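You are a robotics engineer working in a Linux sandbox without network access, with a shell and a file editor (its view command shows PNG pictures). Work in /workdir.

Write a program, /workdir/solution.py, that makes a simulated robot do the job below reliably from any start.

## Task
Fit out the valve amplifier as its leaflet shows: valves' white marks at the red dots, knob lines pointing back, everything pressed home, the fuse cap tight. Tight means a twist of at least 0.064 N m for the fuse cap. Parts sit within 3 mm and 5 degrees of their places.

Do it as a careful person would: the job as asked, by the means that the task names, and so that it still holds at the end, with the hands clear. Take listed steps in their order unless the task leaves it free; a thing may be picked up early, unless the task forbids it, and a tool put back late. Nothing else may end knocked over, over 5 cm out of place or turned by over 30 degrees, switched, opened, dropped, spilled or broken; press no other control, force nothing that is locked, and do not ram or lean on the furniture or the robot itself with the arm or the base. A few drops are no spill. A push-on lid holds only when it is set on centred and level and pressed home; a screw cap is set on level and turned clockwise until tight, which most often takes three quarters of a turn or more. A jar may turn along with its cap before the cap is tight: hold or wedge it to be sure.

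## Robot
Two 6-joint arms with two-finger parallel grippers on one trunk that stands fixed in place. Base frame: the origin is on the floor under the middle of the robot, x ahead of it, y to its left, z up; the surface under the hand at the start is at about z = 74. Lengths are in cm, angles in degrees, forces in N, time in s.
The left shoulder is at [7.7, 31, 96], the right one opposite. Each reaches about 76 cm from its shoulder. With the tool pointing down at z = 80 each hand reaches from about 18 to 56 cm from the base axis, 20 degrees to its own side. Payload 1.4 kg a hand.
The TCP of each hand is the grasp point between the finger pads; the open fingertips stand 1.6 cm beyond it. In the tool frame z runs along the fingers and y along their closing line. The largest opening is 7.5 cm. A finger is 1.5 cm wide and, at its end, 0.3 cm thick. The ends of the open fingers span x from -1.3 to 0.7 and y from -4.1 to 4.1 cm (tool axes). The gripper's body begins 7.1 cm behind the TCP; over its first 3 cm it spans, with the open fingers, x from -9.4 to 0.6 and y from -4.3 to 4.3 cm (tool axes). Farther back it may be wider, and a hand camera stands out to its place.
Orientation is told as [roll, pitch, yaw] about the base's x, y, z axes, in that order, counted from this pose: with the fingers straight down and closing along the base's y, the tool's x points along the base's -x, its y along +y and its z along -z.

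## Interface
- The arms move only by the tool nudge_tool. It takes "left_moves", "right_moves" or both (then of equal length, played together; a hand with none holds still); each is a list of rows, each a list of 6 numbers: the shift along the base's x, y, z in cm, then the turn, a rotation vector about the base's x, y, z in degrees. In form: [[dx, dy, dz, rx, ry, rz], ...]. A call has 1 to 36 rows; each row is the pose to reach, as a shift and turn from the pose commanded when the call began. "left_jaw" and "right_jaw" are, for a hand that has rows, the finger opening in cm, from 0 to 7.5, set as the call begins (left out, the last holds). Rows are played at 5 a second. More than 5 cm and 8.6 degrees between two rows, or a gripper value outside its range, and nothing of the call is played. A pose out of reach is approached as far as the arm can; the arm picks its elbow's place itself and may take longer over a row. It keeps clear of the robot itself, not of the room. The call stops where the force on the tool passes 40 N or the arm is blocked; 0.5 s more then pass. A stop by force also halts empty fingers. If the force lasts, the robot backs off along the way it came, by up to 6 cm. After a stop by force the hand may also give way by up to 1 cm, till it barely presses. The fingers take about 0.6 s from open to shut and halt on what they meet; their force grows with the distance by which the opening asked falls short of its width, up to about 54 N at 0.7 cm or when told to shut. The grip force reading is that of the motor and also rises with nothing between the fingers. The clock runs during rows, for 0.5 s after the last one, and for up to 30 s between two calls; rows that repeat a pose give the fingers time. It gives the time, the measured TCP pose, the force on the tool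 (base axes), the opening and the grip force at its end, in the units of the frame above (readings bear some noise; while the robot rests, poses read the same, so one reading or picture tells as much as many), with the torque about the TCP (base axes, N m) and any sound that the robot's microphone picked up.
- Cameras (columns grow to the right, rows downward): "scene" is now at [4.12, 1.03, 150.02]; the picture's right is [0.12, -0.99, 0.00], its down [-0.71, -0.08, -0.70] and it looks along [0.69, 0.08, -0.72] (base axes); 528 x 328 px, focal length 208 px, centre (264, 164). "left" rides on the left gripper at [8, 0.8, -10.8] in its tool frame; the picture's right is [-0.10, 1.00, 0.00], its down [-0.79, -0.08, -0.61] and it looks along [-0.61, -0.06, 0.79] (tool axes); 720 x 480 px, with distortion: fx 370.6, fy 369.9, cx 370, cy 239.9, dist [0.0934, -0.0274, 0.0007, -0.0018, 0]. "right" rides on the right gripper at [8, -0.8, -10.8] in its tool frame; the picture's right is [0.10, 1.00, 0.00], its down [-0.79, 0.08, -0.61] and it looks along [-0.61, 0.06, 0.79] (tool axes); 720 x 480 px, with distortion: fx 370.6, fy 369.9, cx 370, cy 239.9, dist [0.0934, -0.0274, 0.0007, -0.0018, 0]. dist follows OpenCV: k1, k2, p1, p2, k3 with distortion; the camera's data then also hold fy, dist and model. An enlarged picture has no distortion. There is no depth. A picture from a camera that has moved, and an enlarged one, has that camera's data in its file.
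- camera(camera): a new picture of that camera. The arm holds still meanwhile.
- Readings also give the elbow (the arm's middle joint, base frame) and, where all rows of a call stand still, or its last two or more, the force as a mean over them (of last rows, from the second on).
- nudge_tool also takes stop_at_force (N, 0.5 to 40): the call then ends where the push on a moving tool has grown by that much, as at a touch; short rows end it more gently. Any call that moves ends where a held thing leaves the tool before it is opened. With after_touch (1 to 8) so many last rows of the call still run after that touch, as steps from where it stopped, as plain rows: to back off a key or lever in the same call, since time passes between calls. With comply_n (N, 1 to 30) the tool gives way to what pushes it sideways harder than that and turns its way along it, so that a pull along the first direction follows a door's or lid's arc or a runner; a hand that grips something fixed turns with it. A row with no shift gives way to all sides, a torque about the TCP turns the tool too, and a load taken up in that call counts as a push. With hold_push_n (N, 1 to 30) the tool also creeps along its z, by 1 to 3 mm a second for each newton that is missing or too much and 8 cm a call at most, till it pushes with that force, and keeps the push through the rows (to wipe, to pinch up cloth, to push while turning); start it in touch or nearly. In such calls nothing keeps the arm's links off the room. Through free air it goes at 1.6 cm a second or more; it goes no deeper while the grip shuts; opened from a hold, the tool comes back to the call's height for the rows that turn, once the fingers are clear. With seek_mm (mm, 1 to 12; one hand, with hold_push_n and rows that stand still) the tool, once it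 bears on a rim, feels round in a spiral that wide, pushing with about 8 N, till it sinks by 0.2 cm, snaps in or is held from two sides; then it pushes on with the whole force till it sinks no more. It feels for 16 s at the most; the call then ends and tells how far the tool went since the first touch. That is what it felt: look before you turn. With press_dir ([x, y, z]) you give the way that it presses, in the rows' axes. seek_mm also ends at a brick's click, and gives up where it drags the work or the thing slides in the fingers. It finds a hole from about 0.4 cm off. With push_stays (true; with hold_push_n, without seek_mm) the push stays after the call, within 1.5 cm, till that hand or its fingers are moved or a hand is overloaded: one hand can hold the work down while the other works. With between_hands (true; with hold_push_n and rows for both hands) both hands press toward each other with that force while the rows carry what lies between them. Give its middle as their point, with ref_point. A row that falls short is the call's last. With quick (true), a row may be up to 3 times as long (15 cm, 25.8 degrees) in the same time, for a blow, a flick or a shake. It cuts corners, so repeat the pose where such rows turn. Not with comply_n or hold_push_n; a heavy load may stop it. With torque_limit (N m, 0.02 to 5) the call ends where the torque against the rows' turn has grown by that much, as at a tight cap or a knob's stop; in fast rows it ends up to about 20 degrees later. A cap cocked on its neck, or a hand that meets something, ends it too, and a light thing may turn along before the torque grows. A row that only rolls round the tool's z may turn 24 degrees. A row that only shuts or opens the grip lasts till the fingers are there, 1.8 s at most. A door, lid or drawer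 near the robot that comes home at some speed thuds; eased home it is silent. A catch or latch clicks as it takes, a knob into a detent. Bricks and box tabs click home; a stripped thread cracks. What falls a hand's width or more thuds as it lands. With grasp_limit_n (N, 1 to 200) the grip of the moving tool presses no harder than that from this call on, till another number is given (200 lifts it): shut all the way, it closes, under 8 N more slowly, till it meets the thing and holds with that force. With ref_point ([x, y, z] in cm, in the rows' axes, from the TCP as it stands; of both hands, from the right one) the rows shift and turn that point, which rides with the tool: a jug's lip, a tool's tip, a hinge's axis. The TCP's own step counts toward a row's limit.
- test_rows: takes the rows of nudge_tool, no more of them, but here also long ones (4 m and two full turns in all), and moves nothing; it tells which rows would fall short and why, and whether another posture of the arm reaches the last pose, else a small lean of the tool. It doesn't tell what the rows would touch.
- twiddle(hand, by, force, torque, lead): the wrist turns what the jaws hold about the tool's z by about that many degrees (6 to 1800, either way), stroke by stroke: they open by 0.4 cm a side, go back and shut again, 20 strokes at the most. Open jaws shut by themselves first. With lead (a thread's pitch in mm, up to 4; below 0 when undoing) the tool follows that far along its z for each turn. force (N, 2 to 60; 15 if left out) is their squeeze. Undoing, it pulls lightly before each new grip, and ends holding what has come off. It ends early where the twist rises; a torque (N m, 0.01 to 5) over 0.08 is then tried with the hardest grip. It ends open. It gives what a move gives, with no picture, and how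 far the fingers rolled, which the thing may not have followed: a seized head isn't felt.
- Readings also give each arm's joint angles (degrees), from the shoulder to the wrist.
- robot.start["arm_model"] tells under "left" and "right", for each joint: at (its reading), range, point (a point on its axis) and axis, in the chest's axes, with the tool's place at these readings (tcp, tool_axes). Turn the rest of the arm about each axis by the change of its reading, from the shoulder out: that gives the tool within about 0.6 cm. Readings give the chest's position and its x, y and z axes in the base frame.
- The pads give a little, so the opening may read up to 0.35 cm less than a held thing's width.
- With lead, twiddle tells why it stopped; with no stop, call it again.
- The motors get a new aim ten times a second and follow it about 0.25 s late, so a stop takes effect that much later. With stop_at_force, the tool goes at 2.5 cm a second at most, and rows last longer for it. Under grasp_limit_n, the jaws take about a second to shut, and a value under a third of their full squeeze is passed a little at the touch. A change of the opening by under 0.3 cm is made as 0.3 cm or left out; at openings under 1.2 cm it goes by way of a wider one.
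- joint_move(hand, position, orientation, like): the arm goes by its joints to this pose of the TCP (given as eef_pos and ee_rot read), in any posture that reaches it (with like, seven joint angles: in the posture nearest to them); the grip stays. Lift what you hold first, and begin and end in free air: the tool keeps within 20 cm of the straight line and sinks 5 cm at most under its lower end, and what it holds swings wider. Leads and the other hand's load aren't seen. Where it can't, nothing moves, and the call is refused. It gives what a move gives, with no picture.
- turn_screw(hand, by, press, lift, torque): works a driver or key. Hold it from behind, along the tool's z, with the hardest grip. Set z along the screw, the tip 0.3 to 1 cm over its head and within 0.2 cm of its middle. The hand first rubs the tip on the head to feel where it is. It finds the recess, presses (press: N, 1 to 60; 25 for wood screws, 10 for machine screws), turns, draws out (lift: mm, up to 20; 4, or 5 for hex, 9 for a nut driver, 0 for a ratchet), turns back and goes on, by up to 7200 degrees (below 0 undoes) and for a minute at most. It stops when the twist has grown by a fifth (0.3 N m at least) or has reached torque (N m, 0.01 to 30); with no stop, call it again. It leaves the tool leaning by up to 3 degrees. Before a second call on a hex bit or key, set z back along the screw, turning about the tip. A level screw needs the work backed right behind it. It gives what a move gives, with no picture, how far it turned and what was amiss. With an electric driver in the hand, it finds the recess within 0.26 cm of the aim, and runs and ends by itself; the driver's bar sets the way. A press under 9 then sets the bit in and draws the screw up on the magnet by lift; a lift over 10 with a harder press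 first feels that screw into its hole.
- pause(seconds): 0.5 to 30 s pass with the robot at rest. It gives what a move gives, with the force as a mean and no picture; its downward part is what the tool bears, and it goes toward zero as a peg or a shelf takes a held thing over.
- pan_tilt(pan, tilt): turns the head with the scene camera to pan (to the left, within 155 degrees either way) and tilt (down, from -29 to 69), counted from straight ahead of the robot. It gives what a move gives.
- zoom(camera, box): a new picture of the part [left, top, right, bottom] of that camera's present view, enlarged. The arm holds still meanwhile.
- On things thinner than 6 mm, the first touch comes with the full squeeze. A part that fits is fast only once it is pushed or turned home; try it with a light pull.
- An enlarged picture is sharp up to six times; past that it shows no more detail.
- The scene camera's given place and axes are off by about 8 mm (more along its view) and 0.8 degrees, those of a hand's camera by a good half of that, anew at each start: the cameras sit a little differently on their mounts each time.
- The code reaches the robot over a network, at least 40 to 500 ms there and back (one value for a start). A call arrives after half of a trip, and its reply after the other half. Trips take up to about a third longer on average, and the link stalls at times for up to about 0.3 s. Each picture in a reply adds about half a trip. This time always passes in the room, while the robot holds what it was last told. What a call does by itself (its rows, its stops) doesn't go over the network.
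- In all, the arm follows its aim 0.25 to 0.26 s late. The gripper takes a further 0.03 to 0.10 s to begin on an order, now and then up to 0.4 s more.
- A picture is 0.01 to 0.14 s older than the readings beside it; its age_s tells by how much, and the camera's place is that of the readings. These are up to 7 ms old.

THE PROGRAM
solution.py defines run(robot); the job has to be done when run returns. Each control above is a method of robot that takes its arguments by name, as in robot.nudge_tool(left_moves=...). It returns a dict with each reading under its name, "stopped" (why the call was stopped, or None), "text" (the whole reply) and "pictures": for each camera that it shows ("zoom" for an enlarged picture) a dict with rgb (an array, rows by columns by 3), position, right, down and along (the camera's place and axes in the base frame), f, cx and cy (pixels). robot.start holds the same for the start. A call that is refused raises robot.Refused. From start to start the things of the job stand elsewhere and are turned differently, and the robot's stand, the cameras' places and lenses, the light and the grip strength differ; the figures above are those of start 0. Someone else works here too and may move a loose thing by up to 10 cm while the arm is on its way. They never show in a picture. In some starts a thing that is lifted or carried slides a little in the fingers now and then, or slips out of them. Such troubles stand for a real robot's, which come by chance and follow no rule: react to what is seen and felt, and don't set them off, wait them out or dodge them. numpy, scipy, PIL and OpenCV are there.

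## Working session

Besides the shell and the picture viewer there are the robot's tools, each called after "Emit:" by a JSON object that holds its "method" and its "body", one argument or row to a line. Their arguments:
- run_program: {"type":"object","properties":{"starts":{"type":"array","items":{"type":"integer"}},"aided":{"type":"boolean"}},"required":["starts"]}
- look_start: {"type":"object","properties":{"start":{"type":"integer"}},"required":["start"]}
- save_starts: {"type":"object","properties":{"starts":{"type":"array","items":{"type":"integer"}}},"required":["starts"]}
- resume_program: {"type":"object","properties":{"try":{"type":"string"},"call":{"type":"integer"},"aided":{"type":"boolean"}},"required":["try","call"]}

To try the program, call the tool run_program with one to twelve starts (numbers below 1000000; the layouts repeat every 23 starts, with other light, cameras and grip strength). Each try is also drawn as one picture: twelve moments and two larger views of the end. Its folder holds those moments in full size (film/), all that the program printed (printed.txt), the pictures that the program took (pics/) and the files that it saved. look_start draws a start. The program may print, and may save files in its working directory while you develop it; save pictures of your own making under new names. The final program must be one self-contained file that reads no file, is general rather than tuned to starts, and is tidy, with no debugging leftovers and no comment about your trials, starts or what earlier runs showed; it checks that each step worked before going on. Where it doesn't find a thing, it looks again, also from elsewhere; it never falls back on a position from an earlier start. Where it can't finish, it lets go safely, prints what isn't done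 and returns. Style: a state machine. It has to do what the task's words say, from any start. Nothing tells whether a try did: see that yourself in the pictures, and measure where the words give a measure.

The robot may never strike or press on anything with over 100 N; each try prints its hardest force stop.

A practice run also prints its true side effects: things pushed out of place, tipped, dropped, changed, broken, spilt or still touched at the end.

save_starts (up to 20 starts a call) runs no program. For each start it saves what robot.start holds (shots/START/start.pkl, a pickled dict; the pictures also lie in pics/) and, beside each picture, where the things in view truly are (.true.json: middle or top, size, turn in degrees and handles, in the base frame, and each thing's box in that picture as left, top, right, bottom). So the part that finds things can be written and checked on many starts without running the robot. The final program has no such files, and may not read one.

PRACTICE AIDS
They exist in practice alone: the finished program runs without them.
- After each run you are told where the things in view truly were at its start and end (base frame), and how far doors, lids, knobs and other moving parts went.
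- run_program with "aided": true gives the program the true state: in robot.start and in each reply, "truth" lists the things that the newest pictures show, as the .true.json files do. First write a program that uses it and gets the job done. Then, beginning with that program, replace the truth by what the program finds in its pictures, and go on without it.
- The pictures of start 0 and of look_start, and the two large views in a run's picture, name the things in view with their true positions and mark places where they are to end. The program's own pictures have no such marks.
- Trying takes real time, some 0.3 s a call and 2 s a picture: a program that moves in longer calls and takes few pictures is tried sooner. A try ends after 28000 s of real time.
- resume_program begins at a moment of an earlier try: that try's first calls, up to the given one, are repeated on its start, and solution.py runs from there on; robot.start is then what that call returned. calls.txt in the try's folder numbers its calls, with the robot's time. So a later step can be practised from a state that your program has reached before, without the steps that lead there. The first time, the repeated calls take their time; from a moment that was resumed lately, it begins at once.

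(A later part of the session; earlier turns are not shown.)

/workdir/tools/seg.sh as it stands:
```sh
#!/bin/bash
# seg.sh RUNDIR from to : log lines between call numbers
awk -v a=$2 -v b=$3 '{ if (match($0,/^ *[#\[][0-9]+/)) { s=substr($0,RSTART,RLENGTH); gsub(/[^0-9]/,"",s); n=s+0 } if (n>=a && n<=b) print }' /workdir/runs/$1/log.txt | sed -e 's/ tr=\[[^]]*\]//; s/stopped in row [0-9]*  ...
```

Emit:
{"method": "run_program", "body": {
  "starts": [111,109,114,133,115,116],
  "aided": true
}}

```text
start 111: the program ran to its end; ended at 836 s after 579 calls; force stops 0; side effects: none; picture: runs/050_start111/film.png
truly, at the start (base frame, cm): small driver valve middle [44.1, -23.2, 79.0], turned -65.0 degrees; black output valve middle [46.6, -16.4, 79.9], turned -80.0 degrees; black output valve middle [50.9, -25.7, 79.9], turned -150.0 degrees; red rectifier valve middle [53.4, -18.9, 79.6], turned -130.0 degrees; valve shield middle [67.4, 17.4, 78.8], turned -87.0 degrees; fuse cap middle [52.3, 29.1, 75.1], turned -105.0 degrees; large knob middle [36.3, 13.3, 74.9], turned -73.0 degrees; small knob middle [36.0, -32.7, 74.9], turned -95.0 degrees; valve amplifier middle [54.0, 2.0, 79.7], turned -90.0 degrees; black key middle [48.2, 34.0, 75.3], turned -89.0 degrees; white f key middle [50.7, 39.0, 74.8], turned -91.0 degrees; valve block middle [48.7, -21.1, 75.0], turned -110.0 degrees; black key middle [60.0, 34.0, 75.3], turned -88.0 degrees; white high c key middle [50.7, 44.4, 74.8], turned -91.0 degrees
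truly, at the end (base frame, cm): black output valve middle [53.8, -1.1, 84.9], turned -90.0 degrees; black output valve middle [53.8, 4.7, 84.9], turned -90.0 degrees; red rectifier valve middle [53.8, -6.9, 84.6], turned -90.0 degrees; valve shield middle [53.8, 10.8, 84.0], turned -99.0 degrees; fuse cap middle [48.0, -6.5, 81.6], turned -125.0 degrees; large knob middle [48.0, 2.0, 80.4], turned -89.0 degrees; small knob middle [48.0, 8.2, 80.4], turned -90.0 degrees; black key middle [48.2, 34.0, 75.3], turned -89.0 degrees; white f key middle [50.7, 39.0, 74.8], turned -91.0 degrees; white high c key middle [50.7, 44.4, 74.8], turned -91.0 degrees; white d key middle [50.7, 49.8, 74.8], turned -92.0 degrees; white a key middle [50.7, 55.2, 74.8], turned -92.0 degrees; valve block middle [48.6, -21.0, 75.0], turned -110.0 degrees; black key middle [60.0, 34.0, 75.3], turned -88.0 degrees; fuse block middle [57.8, 25.0, 74.8], turned -109.0 degrees
All parts are fitted.

start 109: the program ran to its end; ended at 948 s after 505 calls; force stops 0; side effects: none; picture: runs/050_start109/film.png
truly, at the start (base frame, cm): small driver valve middle [49.1, -23.1, 79.0], turned -50.0 degrees; black output valve middle [49.8, -16.0, 79.9], turned -65.0 degrees; black output valve middle [56.3, -23.7, 79.9], turned -135.0 degrees; red rectifier valve middle [56.9, -16.6, 79.6], turned -115.0 degrees; valve shield middle [68.9, 21.1, 78.8], turned -89.0 degrees; fuse cap middle [41.2, 16.2, 75.1], turned -72.0 degrees; large knob middle [35.1, 12.5, 74.9], turned -14.0 degrees; small knob middle [35.6, -19.5, 74.9], turned -159.0 degrees; white d key middle [50.7, 49.8, 74.8], turned -92.0 degrees; white high c key middle [50.7, 44.4, 74.8], turned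 -91.0 degrees; black key middle [48.2, 34.0, 75.3], turned -89.0 degrees; white f key middle [50.7, 39.0, 74.8], turned -91.0 degrees; white a key middle [50.7, 55.2, 74.8], turned -92.0 degrees; fuse block middle [53.4, 25.0, 74.8], turned -81.0 degrees; black key middle [60.0, 34.0, 75.3], turned -88.0 degrees
truly, at the end (base frame, cm): black output valve middle [53.8, -1.1, 84.9], turned -90.0 degrees; black output valve middle [53.8, 4.7, 84.9], turned -90.0 degrees; red rectifier valve middle [53.8, -6.9, 84.6], turned -90.0 degrees; valve shield middle [53.8, 10.8, 84.0], turned -93.0 degrees; fuse cap middle [48.0, -6.5, 81.6], turned -122.0 degrees; large knob middle [48.0, 2.0, 80.4], turned -88.0 degrees; small knob middle [48.0, 8.2, 80.4], turned -90.0 degrees; black key middle [48.2, 34.0, 75.3], turned -89.0 degrees; white f key middle [50.7, 39.0, 74.8], turned -91.0 degrees; white high c key middle [50.7, 44.4, 74.8], turned -91.0 degrees; white d key middle [50.7, 49.8, 74.8], turned -92.0 degrees; white a key middle [50.7, 55.2, 74.8], turned -92.0 degrees; fuse block middle [53.3, 25.1, 74.8], turned -82.0 degrees; valve block middle [52.9, -19.8, 75.0], turned -95.0 degrees; black key middle [60.0, 34.0, 75.3], turned -88.0 degrees
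All parts are fitted.

start 114: the program ran to its end; ended at 768 s after 521 calls; force stops 0; side effects: none; picture: runs/050_start114/film.png
truly, at the start (base frame, cm): glass fuse middle [43.0, 23.1, 76.0], turned -112.0 degrees; small driver valve middle [43.6, -23.1, 79.0], turned -50.0 degrees; black output valve middle [44.3, -15.9, 79.9], turned -65.0 degrees; black output valve middle [50.8, -23.8, 79.9], turned -135.0 degrees; red rectifier valve middle [51.4, -16.6, 79.6], turned -115.0 degrees; valve shield middle [66.4, 23.4, 78.8], turned -63.0 degrees; fuse cap middle [53.0, 17.9, 75.1], turned -94.0 degrees; large knob middle [36.0, 14.1, 74.9], turned -70.0 degrees; small knob middle [61.6, -29.0, 74.9], turned -155.0 degrees; black key middle [48.2, 34.0, 75.3], turned -89.0 degrees; white high c key middle [50.7, 44.4, 74.8], turned -91.0 degrees; white d key middle [50.7, 49.8, 74.8], turned -92.0 degrees; white f key middle [50.7, 39.0, 74.8], turned -91.0 degrees; white a key middle [50.7, 55.2, 74.8], turned -92.0 degrees; fuse block middle [43.0, 23.1, 74.8], turned -112.0 degrees; black key middle [60.0, 34.0, 75.3], turned -88.0 degrees
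truly, at the end (base frame, cm): black output valve middle [53.8, -1.1, 84.9], turned -90.0 degrees; black output valve middle [53.8, 4.7, 84.9], turned -90.0 degrees; red rectifier valve middle [53.8, -6.9, 84.6], turned -90.0 degrees; valve shield middle [53.8, 10.8, 84.0], turned -74.0 degrees; fuse cap middle [48.0, -6.5, 81.6], turned -48.0 degrees; large knob middle [48.0, 2.0, 80.4], turned -88.0 degrees; small knob middle [48.0, 8.2, 80.4], turned -90.0 degrees; black key middle [48.2, 34.0, 75.3], turned -89.0 degrees; white f key middle [50.7, 39.0, 74.8], turned -91.0 degrees; white high c key middle [50.7, 44.4, 74.8], turned -91.0 degrees; white d key middle [50.7, 49.8, 74.8], turned -92.0 degrees; fuse block middle [42.9, 23.1, 74.8], turned -112.0 degrees; white a key middle [50.7, 55.2, 74.8], turned -92.0 degrees; valve block middle [47.4, -19.9, 75.0], turned -95.0 degrees; black key middle [60.0, 34.0, 75.3], turned -88.0 degrees
All parts are fitted.

start 133: the program ran to its end; ended at 841 s after 604 calls; force stops 0; side effects: none; picture: runs/050_start133/film.png
truly, at the start (base frame, cm): small driver valve middle [57.6, 20.0, 79.0], turned -29.0 degrees; black output valve middle [55.7, 26.9, 79.9], turned -44.0 degrees; black output valve middle [64.5, 22.0, 79.9], turned -114.0 degrees; red rectifier valve middle [62.6, 28.9, 79.6], turned -94.0 degrees; valve shield middle [38.0, 63.4, 78.8], turned -20.0 degrees; fuse cap middle [27.3, 52.6, 75.1], turned -44.0 degrees; large knob middle [19.8, 38.2, 74.9], turned 6.0 degrees; small knob middle [46.0, 13.2, 74.9], turned -64.0 degrees; valve amplifier middle [36.8, 39.6, 79.7], turned -45.0 degrees; fuse block middle [19.3, 57.1, 74.8], turned -77.0 degrees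; valve block middle [60.1, 24.5, 75.0], turned -74.0 degrees; white f key middle [8.3, 63.4, 74.8], turned -46.0 degrees; amplifier leaflet middle [64.9, 51.8, 87.3], turned -53.0 degrees
truly, at the end (base frame, cm): black output valve middle [38.8, 37.2, 84.9], turned -45.0 degrees; black output valve middle [34.7, 41.3, 84.9], turned -45.0 degrees; red rectifier valve middle [42.9, 33.1, 84.6], turned -45.0 degrees; valve shield middle [30.4, 45.7, 84.0], turned -17.0 degrees; fuse cap middle [38.5, 29.3, 81.6], turned 11.0 degrees; large knob middle [32.5, 35.4, 80.4], turned -42.0 degrees; small knob middle [28.1, 39.7, 80.4], turned -44.0 degrees; white f key middle [8.3, 63.4, 74.8], turned -46.0 degrees; fuse block middle [19.3, 57.0, 74.8], turned -77.0 degrees; white high c key middle [4.5, 67.2, 74.8], turned -46.0 degrees; black key middle [18.4, 66.5, 75.3], turned -43.0 degrees; white d key middle [0.7, 71.1, 74.8], turned -47.0 degrees; white a key middle [-3.2, 74.9, 74.8], turned -47.0 degrees; valve amplifier middle [36.8, 39.6, 79.7], turned -45.0 degrees
fuse: the fingers did not close on it
large knob: the left arm stopped in row 4 (left hand): the held thing left the tool; the commanded pose is now the measured one
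All parts are fitted.

start 115: the program ran to its end; ended at 787 s after 606 calls; force stops 0; side effects: none; picture: runs/050_start115/film.png
truly, at the start (base frame, cm): small driver valve middle [44.7, -25.1, 79.0], turned -37.0 degrees; black output valve middle [43.7, -18.0, 79.9], turned -52.0 degrees; black output valve middle [51.8, -24.2, 79.9], turned -122.0 degrees; red rectifier valve middle [50.8, -17.0, 79.6], turned -102.0 degrees; valve shield middle [62.6, 26.3, 78.8], turned -112.0 degrees; fuse cap middle [41.5, 24.3, 75.1], turned -111.0 degrees; large knob middle [36.9, 15.9, 74.9], turned -51.0 degrees; small knob middle [57.2, -35.2, 74.9], turned -96.0 degrees; black key middle [48.2, 34.0, 75.3], turned -89.0 degrees; white high c key middle [50.7, 44.4, 74.8], turned -91.0 degrees; white d key middle [50.7, 49.8, 74.8], turned -92.0 degrees; white f key middle [50.7, 39.0, 74.8], turned -91.0 degrees; white a key middle [50.7, 55.2, 74.8], turned -92.0 degrees; black key middle [60.0, 34.0, 75.3], turned -88.0 degrees; fuse block middle [54.7, 24.8, 74.8], turned -90.0 degrees; valve block middle [47.8, -21.1, 75.0], turned -82.0 degrees
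truly, at the end (base frame, cm): black output valve middle [53.8, -1.1, 84.9], turned -90.0 degrees; black output valve middle [53.8, 4.7, 84.9], turned -90.0 degrees; red rectifier valve middle [53.8, -6.9, 84.6], turned -90.0 degrees; valve shield middle [53.8, 10.8, 84.0], turned -136.0 degrees; fuse cap middle [48.0, -6.5, 81.6], turned -116.0 degrees; large knob middle [48.0, 2.0, 80.4], turned -89.0 degrees; small knob middle [48.0, 8.2, 80.4], turned -90.0 degrees; black key middle [48.2, 34.0, 75.3], turned -89.0 degrees; white f key middle [50.7, 39.0, 74.8], turned -91.0 degrees; white high c key middle [50.7, 44.4, 74.8], turned -91.0 degrees; white d key middle [50.7, 49.8, 74.8], turned -92.0 degrees; white a key middle [50.7, 55.2, 74.8], turned -92.0 degrees; valve block middle [47.7, -21.1, 75.0], turned -82.0 degrees; fuse block middle [54.7, 24.8, 74.8], turned -90.0 degrees; black key middle [60.0, 34.0, 75.3], turned -88.0 degrees
All parts are fitted.

start 116: the program ran to its end; ended at 915 s after 583 calls; force stops 0; side effects: none; picture: runs/050_start116/film.png
truly, at the start (base frame, cm): glass fuse middle [51.3, 20.5, 76.0], turned -62.0 degrees; small driver valve middle [50.2, -24.6, 79.0], turned -49.0 degrees; black output valve middle [50.8, -17.4, 79.9], turned -64.0 degrees; black output valve middle [57.4, -25.1, 79.9], turned -134.0 degrees; red rectifier valve middle [57.9, -17.9, 79.6], turned -114.0 degrees; valve shield middle [61.9, 21.6, 78.8], turned -117.0 degrees; fuse cap middle [41.7, 20.7, 75.1], turned -99.0 degrees; large knob middle [39.9, 15.9, 74.9], turned -57.0 degrees; small knob middle [41.2, -31.3, 74.9], turned -162.0 degrees; white d key middle [50.7, 49.8, 74.8], turned -92.0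 degrees; white high c key middle [50.7, 44.4, 74.8], turned -91.0 degrees; black key middle [48.2, 34.0, 75.3], turned -89.0 degrees; white f key middle [50.7, 39.0, 74.8], turned -91.0 degrees; white a key middle [50.7, 55.2, 74.8], turned -92.0 degrees; black key middle [60.0, 34.0, 75.3], turned -88.0 degrees; fuse block middle [51.3, 20.5, 74.8], turned -62.0 degrees
truly, at the end (base frame, cm): black output valve middle [53.8, -1.1, 84.9], turned -90.0 degrees; black output valve middle [53.8, 4.7, 84.9], turned -90.0 degrees; red rectifier valve middle [53.8, -6.9, 84.6], turned -90.0 degrees; valve shield middle [53.8, 10.8, 84.0], turned -104.0 degrees; fuse cap middle [48.0, -6.5, 81.6], turned -115.0 degrees; large knob middle [48.0, 2.0, 80.4], turned -89.0 degrees; small knob middle [48.0, 8.2, 80.4], turned -91.0 degrees; black key middle [48.2, 34.0, 75.3], turned -89.0 degrees; white high c key middle [50.7, 44.4, 74.8], turned -91.0 degrees; white f key middle [50.7, 39.0, 74.8], turned -91.0 degrees; white d key middle [50.7, 49.8, 74.8], turned -92.0 degrees; white a key middle [50.7, 55.2, 74.8], turned -92.0 degrees; valve block middle [54.0, -21.2, 75.0], turned -94.0 degrees; fuse block middle [51.1, 20.4, 74.8], turned -62.0 degrees; black key middle [60.0, 34.0, 75.3], turned -88.0 degrees
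All parts are fitted.
```

```bash
cd /workdir; python3 tools/sum.py 050 | cut -c1-220; cp -r src bak/src_050; for s in 111 109 114 133 115 116; do echo == $s; grep -A400 "carry shield" runs/050_start$s/log.txt | awk '/release shield/{exit} {print}' | grep -E "^\[|height|snap" | sed -e 's/ tr=\[[^]]*\]//; s/ t=[0-9]*//; s/  */ /g; s/cpu=[0-9]*//' | cut -c1-110 | tr '\n' ' '; echo; done
```

```text
050_start109 looks 0  | rectifier insp1 | cap 9 0.09 -0.02 0.35 0.31
050_start111 looks 0  | rectifier insp1 | shield pr1 | cap 12 0.02 0.04 0.4 0.46
050_start114 looks 0  | rectifier pr1 | driver insp1 | cap 10 0.06 0.13 0.32 0.22
     #45 slid rectifier 0.66 [0.36, -0.01, -0.88, -0.88, -1.77, -0.02]
050_start115 looks 0  | driver insp1 | fuse cap ins4 | cap 12 0.04 0.05 0.35 0.22
050_start116 looks 2  | rectifier ins1 insp1 | cap 13 0.05 0.03 0.36 0.24
050_start133 looks 3  | rectifier insp1 | output L pr1 insp1 | shield ins1 pr1 | small knob ins1 | large knob pr1 aside2 | cap 8 0.04 0.08 0.47 0.48
     #315 TROUBLE grasp fuse Trouble('the fingers did not close on it')
     #533 set_aside stopped in row 4 (left hand): the held thing left the tool; the commanded pose is now the 
     #532 TROUBLE set_aside large knob Stopped('the left arm stopped in row 4 (left hand): the held thing left the tool;
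     TROUBLE set_aside stopped in row 4 (left hand): the held thing left the tool; the commanded pose is now the 
== 111
[246] carry shield   [249] align shield   [266] insert shield    #268 height 8.39 read 8.40 at 1.25 N T(53.5, 10.9, 92.4)/-9/2 [268] align shield   [278] insert shield    #280 height 1.19 read 1.17 at 1.25 N T(53.8, 10.8, 85.2)/-9/1 [280] slide shield    #282 height 0.14 read 0.09 at 3.0 N T(53.8, 10.8, 84.2)/-9/0 [282] press shield    #289 nudge6 off=[-0.03 0.02 -0.09 0. -0.08 -0.06] Fz=5 Mz=0.04 o=3.88/36.0 T(53.8, 10.8, 84.0)/-9/0 stopped i 
== 109
[237] carry shield   [240] align shield   [244] insert shield    #246 height 8.21 read 8.30 at 1.25 N T(53.7, 11.0, 92.3)/-4/2 [246] align shield   [251] insert shield    #253 height 1.15 read 1.10 at 1.25 N T(53.8, 10.8, 85.3)/-4/0 [253] slide shield    #255 height 0.15 read 0.09 at 3.0 N T(53.7, 10.9, 84.3)/-4/1 [255] press shield    #256 nudge7 off=[-0.22 -0.18 -1.06 -0.2 0.23 -0.2 ] Fz=3 Mz=0.01 o=4.0/36.9 T(53.8, 10.8, 84.0)/-3/0 stopped  
== 114
[229] carry shield   [232] align shield   [238] insert shield    #240 height 8.30 read 8.33 at 1.25 N T(53.6, 10.9, 92.3)/16/1 [240] align shield   [244] insert shield    #246 height 1.08 read 1.05 at 1.25 N T(53.8, 10.8, 85.1)/16/0 [246] slide shield    #248 height 0.15 read 0.10 at 3.0 N T(53.8, 10.8, 84.2)/16/0 [248] press shield    #249 nudge6 off=[ 0.03 0.12 -0.09 0.22 -0.07 -0.04] Fz=4 Mz=0.06 o=3.9/31.8 T(53.8, 10.8, 84.0)/16/0 stopped  
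== 133
[248] carry shield   [251] align shield   [257] insert shield    #259 height 8.48 read 8.41 at 1.25 N T(30.5, 45.7, 92.4)/73/3 [259] align shield   [266] insert shield    #269 height 1.70 read 1.62 at 3.0 N T(30.3, 45.6, 85.8)/73/2 [269] back_off shield   [270] align shield   [280] insert shield    #283 height 0.59 read 0.57 at 3.0 N T(30.4, 45.7, 84.7)/74/1 [283] slide shield    #285 height 0.31 read 0.32 at 3.0 N T(30.4, 45.6, 84.4)/74/1 [285] press shield    #292 nudge24 off=[-0.48 -0.06 -0.75 -0.32 -0.47 0.02] Fz=16 Mz=-0.1 o=3.89/33.7 T(30.4, 45.7, 84.0)/73/0 hear 
== 115
[246] carry shield   [249] align shield   [257] insert shield    #259 height 8.32 read 8.37 at 1.25 N T(53.7, 10.9, 92.5)/-46/1 [259] align shield   [264] insert shield    #267 height 0.68 read 0.68 at 3.0 N T(53.8, 10.8, 84.8)/-46/1 [267] slide shield    #269 height 0.10 read 0.18 at 3.0 N T(53.8, 10.8, 84.2)/-46/0 [269] press shield    #270 nudge6 off=[-0.12 -0.19 -0.1 -0.05 0.3 -0.19] Fz=4 Mz=-0.04 o=3.89/32.1 T(53.8, 10.8, 84.0)/-46/0 stoppe 
== 116
[268] carry shield   [271] align shield   [276] insert shield    #278 height 8.61 read 8.53 at 1.25 N T(54.0, 10.5, 92.5)/-14/0 [278] align shield   [287] insert shield    #290 height 0.57 read 0.54 at 3.0 N T(53.8, 10.8, 84.6)/-14/1 [290] slide shield    #292 height 0.17 read 0.10 at 3.0 N T(53.8, 10.8, 84.2)/-14/0 [292] press shield    #293 nudge6 off=[-0.02 0.04 -0.16 0.32 -0.18 -0.22] Fz=4 Mz=0.04 o=3.89/31.9 T(53.8, 10.8, 84.0)/-14/0 stoppe 
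```

```bash
cd /workdir && W=200 tools/seg.sh 050_start133 298 322; echo; W=200 tools/seg.sh 050_start133 510 545
```

```text
 #298 nudge10 p=[10.85 51.61 99.08] Fz=-1 Mz=0.02 o=4.9/0.0 T(30.4, 45.7, 84.0)/73/0 
 #299 pan_t0 p=[10.85 51.62 99.08] Fz=-0 Mz=0.02 o=4.9/0.1 T(30.4, 45.7, 84.0)/73/0 
 #301 outlook scene eye=[ 1.62 5.13 147.92]
 #302 measure amplifier guess=[38.28 38.75] -> [38.23 38.68] 45 s=0.90/674 like=0.78 m=1 0.1s
[302] search shield 
[302] choose shield 
 #303 joint0 p=[10.86 51.64 99.08] Fz=-1 Mz=-0.02 o=4.9/0.0 
 #304 joint0 p=[10.87 51.63 99.08] Fz=0 Mz=0.01 o=4.9/0.0 
[304] approach fuse ('left', 25, -30, -10, 3.3, None)
 #305 nudge24 p=[55.29 19.47 84.84] Fz=2 Mz=0.02 o=2.1/0.0 
 #306 sight fuse block 0.88/94 dtool=[ 0.01 0.05 -0.05 0.12 0.01 0.03] at=[58.4 18.54 74. ] 16 d=[-0.15 -0.07 0. -0.37] 0.0s
[306] reach fuse 
 #307 nudge7 p=[56.61 19.05 79.59] Fz=1 Mz=0.01 o=2.1/0.1 
 #308 nudge1 p=[57.2 18.8 79.84] Fz=-0 Mz=-0.01 o=2.1/0.1 
 #309 nudge1 p=[56.83 18.97 79.71] Fz=0 Mz=0.01 o=2.1/0.0 
 #310 sight fuse block 0.86/88 dtool=[-0.03 0.01 -0.09 0.03 0.08 -0. ] at=[58.31 18.56 74.01] 16 d=[-0.09 0.02 0. 0.18] 0.0s
 #311 nudge7 p=[57.52 18.66 77.6 ] Fz=1 Mz=0.0 o=2.1/0.2 
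 #312 nudge1 p=[57.8 18.65 77.69] Fz=1 Mz=0.0 o=2.1/0.1 
 #313 nudge1 p=[57.79 18.62 77.72] Fz=1 Mz=-0.01 o=2.1/0.1 
 #314 nudge1 p=[57.69 18.77 77.65] Fz=-0 Mz=0.05 o=2.1/0.1 
 #315 sight fuse block 0.87/87 dtool=[-0.02 -0.03 -0.05 -0.04 0.05 -0.02] at=[58.26 18.6 74.01] 16 d=[-0.04 0.04 0. 0.15] 0.0s
[315] grasp fuse 
 #316 nudge8 p=[57.6 18.85 77.58] Fz=0 Mz=-0.01 o=0.0/29.5 
TROUBLE grasp fuse Trouble('the fingers did not close on it')
[316] recover fuse 
 #317 joint0 p=[57.62 18.87 77.6 ] Fz=-0 Mz=0.05 o=0.0/29.2 
 #318 joint0 p=[57.61 18.87 77.6 ] Fz=-0 Mz=-0.06 o=0.0/29.2 
 #319 nudge4 p=[57.62 18.9 77.6 ] Fz=-0 Mz=0.01 o=1.99/0.0 
 #320 nudge5 p=[56.16 19.25 81.13] Fz=-2 Mz=-0.01 o=1.99/0.1 
[320] survey fuse 
 #321 nudge25 p=[10.85 52.08 99. ] Fz=1 Mz=0.01 o=1.99/0.2 
 #322 pan_t0 p=[10.85 52.07 99. ] Fz=1 Mz=0.04 o=1.99/0.1 

 #510 nudge6 off=[-0.08 -0.02 -0.1 -0.06 -0.1 0.76] Fz=1 Mz=0.02 o=2.02/45.4 T(28.1, 39.7, 80.4)/46/0 
 #511 nudge2 off=[-0.06 -0.02 -0.09 -0.01 -0.18 0.76] Fz=-1 Mz=0.02 o=2.02/45.6 T(28.1, 39.7, 80.4)/46/0 
[511] release small knob 
 #512 nudge4 off=[-0.07 -0.08 -0.09 -0.08 -0.23 0.71] Fz=-0 Mz=-0.02 o=2.91/0.0 T(28.1, 39.7, 80.4)/46/0 
 #513 nudge5 p=[29.53 38.28 84.66] Fz=-2 Mz=0.02 o=2.91/0.1 T(28.1, 39.7, 80.4)/46/0 
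[513] check small knob 
 #514 sight amplifier 0.79/398 dtool=[ 0.03 0.03 -0.02 0.02 -0.04 0.15] 0.1s
 #514 seated small knob 0.79/201 off=[ 0. 0. -0.05 -0.09 -0.06 0.05] T(28.1, 39.7, 80.4)/46/0
[514] survey small knob 
 #515 nudge11 p=[10.77 52.01 99.12] Fz=-1 Mz=0.04 o=2.91/0.1 T(28.1, 39.7, 80.4)/46/0 
 #516 pan_t0 p=[10.77 52.02 99.12] Fz=-2 Mz=0.04 o=2.91/0.0 T(28.1, 39.7, 80.4)/46/0 
 #518 outlook scene eye=[ 1.62 5.13 147.92]
 #519 measure amplifier guess=[38.28 38.75] -> [38.19 38.67] 45 s=0.88/596 like=0.76 m=1 0.1s
[519] search small knob 
[519] choose small knob 
 #520 joint0 p=[10.78 52.04 99.13] Fz=-1 Mz=0.02 o=2.91/0.1 T(19.8, 38.2, 74.9)/96/0 
 #521 joint0 p=[10.78 52.04 99.13] Fz=0 Mz=0.0 o=2.91/0.0 T(19.8, 38.2, 74.9)/96/0 
[521] approach large knob ('left', -25, -150, -150, 6.4, array([42.67, 14.73]))
 #522 nudge25 p=[23.65 34.66 83.12] Fz=1 Mz=0.07 o=4.31/0.0 T(19.8, 38.2, 74.9)/96/0 
 #523 sight amplifier 0.82/170 dtool=[ 0.18 0.17 0.12 0.61 -0.84 -0.04] 0.4s
 #523 sight large knob 0.82/302 dtool=[-0.01 -0.01 -0.04 0.01 -0.08 0. ] at=[21.5 37.25 74.02] 96 d=[ 0.05 -0.09 0.02 0.07] T(19.8, 38.2, 74.9)/96/0 0.0s
[523] reach large knob 
 #524 nudge6 p=[22.07 36.08 78.85] Fz=3 Mz=-0.03 o=4.31/0.0 T(19.8, 38.2, 74.9)/96/0 
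 #525 nudge1 p=[22.13 36.28 78.83] Fz=1 Mz=0.03 o=4.31/0.0 T(19.8, 38.2, 74.9)/96/0 
 #526 sight large knob 0.94/245 dtool=[ 0.13 -0.05 -0.03 -0.13 -0.23 -0.01] at=[21.48 37.26 74.02] 96 d=[-0.01 0.01 0. 0.06] T(19.8, 38.2, 74.9)/96/0 0.0s
 #527 nudge8 p=[21.45 36.94 76.81] Fz=1 Mz=0.05 o=4.31/0.1 T(19.8, 38.2, 74.9)/96/0 
 #528 nudge1 p=[21.55 37.05 76.72] Fz=0 Mz=-0.02 o=4.31/0.0 T(19.8, 38.2, 74.9)/96/0 
 #529 nudge1 p=[21.63 37. 76.62] Fz=-1 Mz=0.01 o=4.31/0.0 T(19.8, 38.2, 74.9)/96/0 
 #530 sight large knob 0.91/270 dtool=[ 0.08 -0. 0. 0.02 -0.1 -0.03] at=[21.48 37.26 74.02] 96 d=[-0.01 0. -0. 0. ] T(19.8, 38.2, 74.9)/96/0 0.0s
[530] grasp large knob 
 #531 nudge8 p=[21.75 36.99 76.59] Fz=1 Mz=-0.02 o=2.83/45.3 T(19.9, 38.2, 75.0)/95/0 
[531] lift large knob 
 #532 nudge15 off=[-7.46 7.88 0.86 -0.55 -0.03 50.74] Fz=-2 Mz=-0.04 o=2.83/44.7 T(21.7, 35.9, 81.3)/95/1 
[532] set_aside large knob 
 #533 nudge17 off=[-6.07 1.57 2.17 -1.85 1.45 28.4 ] Fz=0 Mz=-0.02 o=0.0/4.1 T(24.7, 34.6, 74.9)/62/0 the held thing left the tool
 #534 joint0 off=[-6.06 1.59 2.18 -1.86 1.44 28.5 ] Fz=0 Mz=0.0 o=0.0/3.8 T(24.7, 34.6, 74.9)/62/0 
TROUBLE set_aside large knob Stopped('the left arm the held thing left the tool')
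[534] recover large knob 
 #535 joint0 off=[-6.06 1.59 2.18 -1.86 1.44 28.5 ] Fz=-0 Mz=0.0 o=0.0/4.1 T(24.7, 34.6, 74.9)/62/0 
 #536 joint0 off=[-6.06 1.59 2.18 -1.86 1.44 28.5 ] Fz=1 Mz=-0.02 o=0.0/4.0 T(24.7, 34.6, 74.9)/62/0 
[536] survey large knob 
 #537 nudge27 p=[10.78 52.08 98.81] Fz=-1 Mz=-0.06 o=0.0/3.5 T(24.7, 34.6, 74.9)/62/0 
 #538 pan_t0 p=[10.78 52.08 98.82] Fz=-1 Mz=0.0 o=0.0/3.9 T(24.7, 34.6, 74.9)/62/0 
 #540 outlook scene eye=[ 1.62 5.13 147.92]
 #541 measure amplifier guess=[38.28 38.75] -> [38.19 38.67] 45 s=0.88/596 like=0.76 m=1 0.1s
 #542 measure large knob guess=[26.01 33.3 ] -> [26.35 33.72] 63* s=0.88/285 like=0.95 m=1 0.1s
[542] search large knob 
[542] choose large knob 
 #543 joint0 p=[10.78 52.12 98.83] Fz=0 Mz=-0.01 o=0.0/3.9 T(24.7, 34.6, 74.9)/62/0 
 #544 joint0 p=[10.79 52.12 98.83] Fz=1 Mz=0.02 o=0.0/3.8 T(24.7, 34.6, 74.9)/62/0 
[544] approach large knob ('left', -7.5, -163, -163, 4.2, array([31.43, 3.35]))
 #545 nudge29 p=[26.15 32.98 83.77] Fz=0 Mz=0.0 o=4.31/0.1 T(24.7, 34.6, 74.9)/62/0 
```

```bash
cd /workdir && W=200 tools/seg.sh 050_start114 38 62; echo; W=170 tools/seg.sh 050_start115 318 400 | grep -E "^\[|height|held|sight|nudge[4-9]" | head -70
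```

```text
 #38 nudge1 p=[ 50.87 -15.41 80.98] Fz=0 Mz=-0.02 o=5.2/0.1 T(51.4, -16.6, 79.6)/-25/0 
 #39 nudge1 p=[ 50.81 -15.47 80.98] Fz=0 Mz=0.02 o=5.2/0.2 T(51.4, -16.6, 79.6)/-25/0 
 #40 sight amplifier 0.88/68 dtool=[-0.07 -0.05 0.02 0.09 0.16 -0.02] 0.0s
[40] grasp rectifier 
 #41 nudge8 p=[ 50.78 -15.56 81.04] Fz=1 Mz=0.0 o=3.59/34.0 T(51.4, -16.6, 79.7)/-25/1 
[41] lift rectifier 
 #42 nudge9 off=[ -2.58 -9.86 -2.89 -0.23 0.58 -24.48] Fz=-2 Mz=-0.02 o=3.59/33.6 T(51.2, -16.7, 80.9)/-21/2 
 #43 nudge3 off=[ -2.28 -9.89 0.01 -0.03 -0.1 -24.63] Fz=-2 Mz=-0.04 o=3.59/33.3 T(51.4, -16.7, 83.8)/-21/3 
[43] carry rectifier 
 #44 nudge6 off=[-0.1 -0.21 4.6 -0.19 -0.21 -0.61] Fz=-2 Mz=0.01 o=3.59/33.6 T(53.7, -7.5, 88.4)/2/3 
 #45 sight amplifier 0.86/193 dtool=[ 0.07 -0.26 -0. -0.27 -0.16 -0.34] off=[-0.02 -0.49 4.6 -0.46 -0.36 -0.95] 0.3s
 #45 slid rectifier 0.66/387 dheld=[ 0.36 -0.01 -0.88 -0.88 -1.77 -0.02] off=[ 0.35 -0.51 3.72 -1.36 -2.12 -0.97] 1.7s
 #46 held rectifier 0.83/300 dheld=[-0.37 -0.1 0.25 0.05 1.28 3.01] off=[-0.03 -0.6 3.97 -1.35 -0.81 2.03] 0.1s
[46] align rectifier 
 #47 nudge4 off=[-0.17 0.05 1.9 -0.16 0.49 0.1 ] Fz=-0 Mz=0.05 o=3.59/33.4 T(53.7, -6.9, 86.4)/0/2 
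 #48 nudge1 off=[-0.01 0.08 1.77 -0.17 0.27 0.05] Fz=-1 Mz=0.0 o=3.59/33.8 T(53.8, -6.8, 86.2)/0/2 
 #49 nudge1 off=[ 0.16 -0.07 1.77 -0.43 -0.03 -0.35] Fz=-0 Mz=0.0 o=3.59/33.9 T(53.9, -6.9, 86.2)/0/3 
 #50 nudge1 off=[-0.11 -0.06 1.75 -0.6 0.44 -0.15] Fz=-1 Mz=-0.02 o=3.59/33.7 T(53.7, -7.0, 86.2)/0/2 
 #51 sight amplifier 0.86/177 dtool=[ 0.02 -0.04 0.01 -0.03 -0.04 -0.01] off=[-0.09 -0.1 1.76 -0.63 0.4 -0.16] 0.0s
 #51 slid rectifier 0.74/391 dheld=[0. 0. 0. 0. 0. 0.] off=[-0.09 -0.1 1.76 -0.63 0.4 -0.16] 1.7s
 #52 held rectifier 0.83/301 dheld=[-0.01 -0.01 0.01 0.13 -0.68 0.07] off=[-0.1 -0.11 1.77 -0.5 -0.28 -0.09] 0.1s
 #53 nudge1 off=[ 0.03 0.05 1.75 -0.04 -0.54 0.11] Fz=1 Mz=-0.05 o=3.59/33.6 T(53.8, -6.8, 86.1)/0/2 
 #54 sight amplifier 0.87/177 dtool=[-0.02 0.04 -0.02 0.03 0.02 0.05] off=[ 0.01 0.09 1.73 -0.01 -0.52 0.16] 0.0s
[54] insert rectifier 
 #55 nudge6 off=[-0.2 -0.07 1.28 -0.45 0.17 0.27] Fz=2 Mz=0.03 o=3.59/33.7 T(53.7, -6.9, 85.7)/0/2 
 #56 nudge4 off=[-0.55 -0.34 0.46 -0.64 0.75 -0.12] Fz=11 Mz=-0.06 o=3.59/33.4 T(53.6, -7.0, 85.1)/0/2 
 #57 height 0.77 read 0.46 at 14.0 N T(53.6, -7.0, 85.1)/0/2
 #58 nudge6 off=[-0.26 -0.14 0.7 -0.37 -0. -0.13] Fz=2 Mz=0.03 o=3.59/33.2 T(53.6, -7.0, 85.1)/0/3 
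 #59 nudge2 off=[-0.23 -0.14 0.71 -0.25 -0.06 -0.18] Fz=0 Mz=0.02 o=3.59/33.4 T(53.6, -7.0, 85.1)/0/3 
[59] press rectifier 
 #60 nudge5 off=[-1.04 -0.46 -0.1 -1.02 1.57 0.04] Fz=24 Mz=-0.02 o=3.59/33.7 T(53.6, -7.0, 85.0)/0/2 
 #61 nudge10 off=[-0.23 -0.12 0.55 -0.09 -0.01 -0.08] Fz=2 Mz=-0.01 o=3.59/33.1 T(53.6, -7.0, 85.0)/0/2 
 #62 nudge2 off=[-0.15 -0.17 0.57 -0.05 -0.1 -0.18] Fz=-0 Mz=0.02 o=3.59/34.0 T(53.6, -7.0, 85.0)/0/2 

[318] search fuse 
[318] choose fuse 
[320] approach fuse cap ('left', 35, -15, -20, 1.3, None)
 #322 sight amplifier 0.70/620 dtool=[ 0.16 0.07 0.22 -0.05 -0.17 0.27] 0.6s
 #322 sight fuse cap 0.90/106 dtool=[ 0. 0.01 0.03 0.01 -0.02 0.01] at=[39.02 25.18 73.99] 1 d=[ 0.01 -0.2 -0.01 0. ] 0.0s
[322] reach fuse cap 
 #323 nudge7 p=[36.61 25.87 77.75] Fz=2 Mz=-0.04 o=3.4/0.1 T(41.5, 24.3, 75.1)/-21/0 
 #327 sight amplifier 0.75/579 dtool=[ 0.02 0.03 0.03 0.02 -0.03 0.04] 0.5s
 #327 sight fuse cap 0.94/106 dtool=[ 0.01 0. 0.01 0.01 -0.03 -0. ] at=[39.01 25.18 73.98] 1 d=[-0.01 -0.01 -0.01 0. ] T(41.5, 24.3, 75.1)/-21/0 0.0s
 #328 nudge8 p=[37.99 25.44 75.67] Fz=1 Mz=-0.01 o=3.4/0.1 T(41.5, 24.3, 75.1)/-21/0 
 #333 sight amplifier 0.76/509 dtool=[-0.14 0.02 -0.03 -0.05 0.34 0.04] 0.1s
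 #333 sight fuse cap 0.94/106 dtool=[ 0.03 0. 0.01 0.01 -0.05 -0.01] at=[38.94 25.2 73.99] 1 d=[-0.04 0. 0.01 0. ] T(41.5, 24.3, 75.1)/-21/0 0.0s
[334] grasp fuse cap 
 #335 nudge8 p=[38.35 25.32 75.79] Fz=0 Mz=-0.03 o=1.85/31.9 T(41.5, 24.4, 75.1)/-21/0 
[335] lift fuse cap 
 #336 nudge4 off=[-6.56 30.73 -5.39 -0.1 -0.28 4.9 ] Fz=-2 Mz=-0.03 o=1.85/31.9 T(41.6, 24.3, 76.2)/-21/0 
 #337 nudge4 off=[-6.71 30.78 -1.48 -0.01 -0.09 4.86] Fz=-3 Mz=-0.01 o=1.85/31.9 T(41.4, 24.4, 80.2)/-21/0 
[337] carry fuse cap 
 #339 sight amplifier 0.80/505 dtool=[-0.01 0.07 -0.25 0.31 0.11 -0.25] off=[-0.04 0.16 3.99 0.1 -0.01 -0.5 ] 0.1s
 #339 slid fuse cap 0.96/65 dheld=[0. 0. 0. 0. 0. 0.] off=[-0.04 0.16 3.99 0.1 -0.01 -0.5 ] 0.0s
 #340 held fuse cap 0.99/68 dheld=[-0.08 0.02 -0.01 0.14 0.31 0. ] off=[-0.13 0.18 3.98 0.24 0.3 -0.49] 0.0s
[340] align fuse cap 
 #341 nudge4 off=[ 0.14 -0.08 1.63 0.06 0.14 -0.43] Fz=2 Mz=-0.01 o=1.85/32.6 T(48.2, -6.6, 83.3)/-26/0 
 #345 sight amplifier 0.79/412 dtool=[-0.01 0.03 -0.07 0.04 0.09 -0.07] off=[-0.04 0.06 1. 0.41 0.55 0.02] 0.1s
 #345 slid fuse cap 0.95/66 dheld=[0. 0. 0. 0. 0. 0.] off=[-0.04 0.06 1. 0.41 0.55 0.02] 0.0s
 #346 held fuse cap 0.96/68 dheld=[ 0.01 -0.01 -0.01 -0.08 0.02 0. ] off=[-0.03 0.05 0.99 0.33 0.56 0.03] 0.0s
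[346] insert fuse cap 
 #347 nudge5 off=[ 0.03 0.01 0.77 0.4 0.31 -0.05] Fz=1 Mz=0.01 o=1.85/32.0 T(48.1, -6.5, 82.4)/-26/0 
 #348 nudge7 off=[ 0.04 0.05 0.6 0.62 0.65 -0.1 ] Fz=1 Mz=-0.01 o=1.85/32.1 T(48.0, -6.5, 82.3)/-26/1 
 #349 height 0.65 read 0.60 at 3.0 N T(48.0, -6.5, 82.3)/-26/1
[349] back_off fuse cap 
 #350 nudge7 off=[ 0.25 -0.05 1.33 -0.05 0.07 0.11] Fz=-1 Mz=0.04 o=1.85/32.5 T(48.2, -6.6, 82.9)/-26/1 
[350] align fuse cap 
 #352 sight amplifier 0.80/418 dtool=[ 0.02 0. -0.03 -0.04 0.03 0.05] off=[0.03 0.02 1.46 0.17 0.09 0.04] 0.1s
 #352 slid fuse cap 0.89/66 dheld=[0. 0. 0. 0. 0. 0.] off=[0.03 0.02 1.46 0.17 0.09 0.04] 0.0s
 #353 held fuse cap 1.00/67 dheld=[ 0.01 0.02 0. 0.02 -0.58 -0.01] off=[ 0.03 0.04 1.47 0.19 -0.49 0.02] 0.0s
[353] insert fuse cap 
 #354 nudge7 off=[-0.24 0.29 0.79 0.98 0.15 0.07] Fz=2 Mz=-0.03 o=1.85/32.2 T(47.8, -6.2, 82.5)/-25/1 
 #355 nudge7 off=[-0.16 0.24 0.78 0.98 0.15 0.07] Fz=3 Mz=-0.01 o=1.85/31.9 T(47.9, -6.3, 82.5)/-25/1 
 #356 height 0.88 read 0.78 at 3.0 N T(47.9, -6.3, 82.5)/-25/1
[356] back_off fuse cap 
 #357 nudge7 off=[-0.08 0.2 1.29 0.64 -0.25 0.05] Fz=-2 Mz=-0.03 o=1.85/31.8 T(47.9, -6.3, 82.9)/-25/1 
[357] align fuse cap 
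 #362 sight amplifier 0.82/410 dtool=[-0.13 -0.1 -0.02 -0.01 0.1 -0.18] off=[ 0. -0.29 1.21 -0.12 0.38 -0.05] 0.1s
 #362 slid fuse cap 0.92/66 dheld=[0. 0. 0. 0. 0. 0.] off=[ 0. -0.29 1.21 -0.12 0.38 -0.05] 0.0s
 #363 held fuse cap 0.97/66 dheld=[-0.01 0. 0.01 -0.05 0.07 0. ] off=[-0.01 -0.29 1.22 -0.17 0.45 -0.05] 0.0s
 #365 sight amplifier 0.82/412 dtool=[-0.05 -0.06 0.03 -0.02 0.02 -0.1 ] off=[ 0.07 -0.18 1.23 0.22 0.18 -0.2 ] 0.1s
 #369 sight amplifier 0.80/417 dtool=[ 0.01 -0.01 0.02 0.04 -0.06 -0.03] off=[ 0.12 -0.04 1.24 0.48 0.03 0.05] 0.1s
[369] insert fuse cap 
 #370 nudge6 off=[ 0.2 -0.07 0.87 0.67 0.06 0.17] Fz=0 Mz=-0.03 o=1.85/31.9 T(48.3, -6.6, 82.5)/-25/0 
 #371 nudge7 off=[ 0.22 -0.18 0.82 0.51 -0.1 0.12] Fz=4 Mz=0.0 o=1.85/31.8 T(48.3, -6.7, 82.5)/-25/0 
 #372 height 0.89 read 0.82 at 3.0 N T(48.3, -6.7, 82.5)/-25/0
[372] back_off fuse cap 
 #373 nudge7 off=[ 0.25 -0.29 1.5 0.14 -0.59 0. ] Fz=-1 Mz=-0.01 o=1.85/32.3 T(48.4, -6.7, 83.1)/-25/1 
[373] align fuse cap 
 #378 sight amplifier 0.81/415 dtool=[-0.01 -0.01 -0.02 -0.01 0. 0.02] off=[-0.01 -0.02 1.44 -0.07 0.02 0.05] 0.1s
 #378 slid fuse cap 0.91/65 dheld=[0. 0. 0. 0. 0. 0.] off=[-0.01 -0.02 1.44 -0.07 0.02 0.05] 0.0s
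 #379 held fuse cap 0.99/67 dheld=[ 0. -0. 0. 0.03 0.08 -0. ] off=[-0. -0.03 1.44 -0.04 0.1 0.04] 0.0s
 #383 sight amplifier 0.80/429 dtool=[0. 0.01 0.01 0.01 0. 0.04] off=[-0.13 0.16 1.35 0.42 0.35 0.11] 0.1s
 #387 sight amplifier 0.78/426 dtool=[ 0. -0.02 0.02 -0.04 -0.02 -0.03] off=[-0.03 0.11 1.37 0.3 0.14 0.19] 0.1s
[387] insert fuse cap 
 #388 nudge7 off=[-0.18 0.22 0.87 0.79 0.47 0.12] Fz=2 Mz=0.01 o=1.85/32.3 T(47.9, -6.3, 82.5)/-25/1 
 #389 nudge7 off=[-0.05 0.17 0.8 0.67 0.41 0.17] Fz=4 Mz=0.03 o=1.85/31.9 T(48.0, -6.4, 82.5)/-25/0 
 #390 height 0.88 read 0.80 at 3.0 N T(48.0, -6.4, 82.5)/-25/0
[390] back_off fuse cap 
 #391 nudge7 off=[ 0.01 0.17 1.38 0.41 -0.01 0.31] Fz=-3 Mz=-0.01 o=1.85/31.4 T(48.0, -6.3, 82.9)/-25/0 
[391] align fuse cap 
 #396 sight amplifier 0.79/411 dtool=[ 0.02 0.04 -0.01 0.08 -0.03 -0.01] off=[-0.06 0.1 0.94 0.71 0.72 -0.05] 0.1s
 #396 slid fuse cap 0.93/65 dheld=[0. 0. 0. 0. 0. 0.] off=[-0.06 0.1 0.94 0.71 0.72 -0.05] 0.0s
 #397 held fuse cap 0.98/66 dheld=[ 0.01 -0.02 -0.01 -0.25 0.13 0.01] off=[-0.05 0.07 0.94 0.46 0.85 -0.04] 0.0s
```

```bash
cd /workdir && grep -l "left the tool" runs/*/log.txt; for r in 045_start98 049_start110; do n=$(grep -m1 "left the tool" runs/$r/log.txt | sed -E 's/^ *#([0-9]+).*/\1/'); W=200 tools/seg.sh $r $((n-14)) $((n+1)) | grep -vE "nudge1 |sight amp"; echo; done; grep -h "aside\|approach large" runs/049_start102/log.txt runs/049_start113/log.txt runs/044_start*/log.txt | cut -c1-150
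```

```text
runs/024_start0/log.txt
runs/045_start98/log.txt
runs/049_start110/log.txt
runs/050_start133/log.txt
 #519 nudge24 p=[33.27 14.04 81.93] Fz=0 Mz=0.03 o=4.28/0.0 T(36.0, 17.2, 74.9)/42/0 
 #520 sight large knob 0.90/271 dtool=[ 0.03 -0.14 -0.11 -0.27 0.02 -0.11] at=[35.86 18.09 74. ] 42 d=[-0.29 0.19 0. -0.3 ] T(36.0, 17.2, 74.9)/42/0 0.3s
[520] reach large knob 
 #521 nudge7 p=[34.41 16.28 77.69] Fz=1 Mz=0.04 o=4.28/0.1 T(36.0, 17.2, 74.9)/42/0 
 #524 sight large knob 0.83/270 dtool=[ 0.04 0. 0.02 0.03 -0.03 -0.04] at=[35.8 18.08 74. ] 42 d=[-0.06 -0.01 -0. 0.17] T(36.0, 17.2, 74.9)/42/0 0.1s
 #525 nudge8 p=[35.34 17.28 75.72] Fz=1 Mz=-0.01 o=4.28/0.1 T(36.0, 17.2, 74.9)/42/0 
 #529 sight large knob 0.86/270 dtool=[-0.1 0.01 -0.04 -0.05 0.12 0.12] at=[35.84 18.01 74. ] 41 d=[ 0.04 -0.07 -0. -0.5 ] T(36.0, 17.2, 74.9)/42/0 0.1s
[530] grasp large knob 
 #531 nudge8 p=[35.35 17.32 75.76] Fz=0 Mz=0.03 o=2.79/47.0 T(36.0, 17.2, 75.0)/42/0 
[531] lift large knob 
 #532 nudge4 off=[-12.45 14.94 -5.02 -0.58 0.72 40.96] Fz=-2 Mz=0.05 o=2.79/46.0 T(35.8, 16.8, 75.3)/41/1 
 #533 nudge5 off=[-12.48 15.24 -0.67 -0.26 0.51 40.96] Fz=-0 Mz=0.03 o=0.0/0.0 T(34.9, 16.4, 74.9)/43/0 the held thing left the tool
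 #534 joint0 off=[-12.43 15.2 -0.68 -0.31 0.6 40.96] Fz=-0 Mz=0.01 o=0.0/0.0 T(34.9, 16.4, 74.9)/43/0 
TROUBLE lift large knob Stopped('the right arm the held thing left the tool')
[534] recover large knob 

 #470 outlook scene eye=[ 0.46 6.11 148.14]
 #471 measure amplifier guess=[36.16 40.68] -> [36.19 40.68] 45 s=0.94/182 like=0.75 m=1 0.0s
[471] search small knob 
[471] choose small knob 
 #472 joint0 p=[ 6.9 54.33 99.13] Fz=1 Mz=0.04 o=2.92/0.1 T(19.8, 38.2, 74.9)/96/0 
 #473 joint0 p=[ 6.9 54.33 99.13] Fz=-0 Mz=-0.01 o=2.92/0.1 T(19.8, 38.2, 74.9)/96/0 
[473] approach large knob ('left', -27.5, -153, -153, 6.1, array([40.28, 16.62]))
 #474 nudge26 p=[21.47 36.36 83.25] Fz=1 Mz=0.02 o=4.32/0.1 T(19.8, 38.2, 74.9)/96/0 
 #475 sight large knob 0.80/289 dtool=[-0.01 -0.01 -0.04 -0.01 -0.1 -0. ] at=[19.39 39.42 74.02] 95 d=[-0.01 -0.02 0.02 -0.24] T(19.8, 38.2, 74.9)/96/0 0.0s
[475] reach large knob 
 #476 nudge7 p=[20.02 38.14 78.92] Fz=1 Mz=0.05 o=4.32/0.0 T(19.8, 38.2, 74.9)/96/0 
 #477 sight large knob 0.93/246 dtool=[ 0.16 -0.02 -0.04 -0.05 -0.31 -0.05] at=[19.38 39.42 74.03] 96 d=[-0.01 -0. 0.01 0.22] T(19.8, 38.2, 74.9)/96/0 0.0s
 #478 nudge8 p=[19.4 39.04 76.71] Fz=1 Mz=0.01 o=4.32/0.1 T(19.8, 38.2, 74.9)/96/0 
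 #481 sight large knob 0.85/270 dtool=[ 0.07 -0. -0. 0.03 -0.11 -0.03] at=[19.38 39.42 74.03] 96 d=[-0. 0. 0. 0.03] T(19.8, 38.2, 74.9)/96/0 0.1s
[482] grasp large knob 
 #483 nudge8 p=[19.61 39.09 76.52] Fz=0 Mz=0.04 o=2.84/45.0 T(19.8, 38.2, 75.0)/96/0 
[483] lift large knob 
 #484 nudge14 off=[-7.16 9.54 -2.97 -0.4 0.07 51.09] Fz=-1 Mz=-0.05 o=0.0/25.8 T(21.0, 37.7, 74.9)/94/0 the held thing left the tool
 #485 joint0 off=[-7.17 9.55 -2.95 -0.4 0.07 50.99] Fz=1 Mz=0.02 o=0.0/25.9 T(21.0, 37.7, 74.9)/94/0 
TROUBLE lift large knob Stopped('the left arm the held thing left the tool')
[485] recover large knob 

[541] approach large knob t=854 cpu=78 ('left', -22.5, -120, -120, 3.9, array([41.13, 14.81]))
[553] set_aside large knob t=876 cpu=78 
[571] approach large knob t=907 cpu=80 ('left', 40, 20, 20, 2.5, None)
[545] set_aside small knob t=754 cpu=69 
[599] approach large knob t=828 cpu=74 ('right', 30, 0, 0, 1.6, None)
[511] approach large knob t=907 cpu=77 ('left', -5, 24, 24, 3.1, array([40.37, 15.8 ]))
[520] set_aside large knob t=924 cpu=78 
[537] approach large knob t=958 cpu=81 ('left', 40, 20, 20, 2.2, None)
[549] approach large knob t=900 cpu=67 ('right', 30, 0, 0, 3.4, None)
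[583] approach large knob t=847 cpu=72 ('right', 35, -10, -10, 1.5, None)
[509] approach large knob t=720 cpu=64 ('right', 35, 10, 10, 1.0, None)
```

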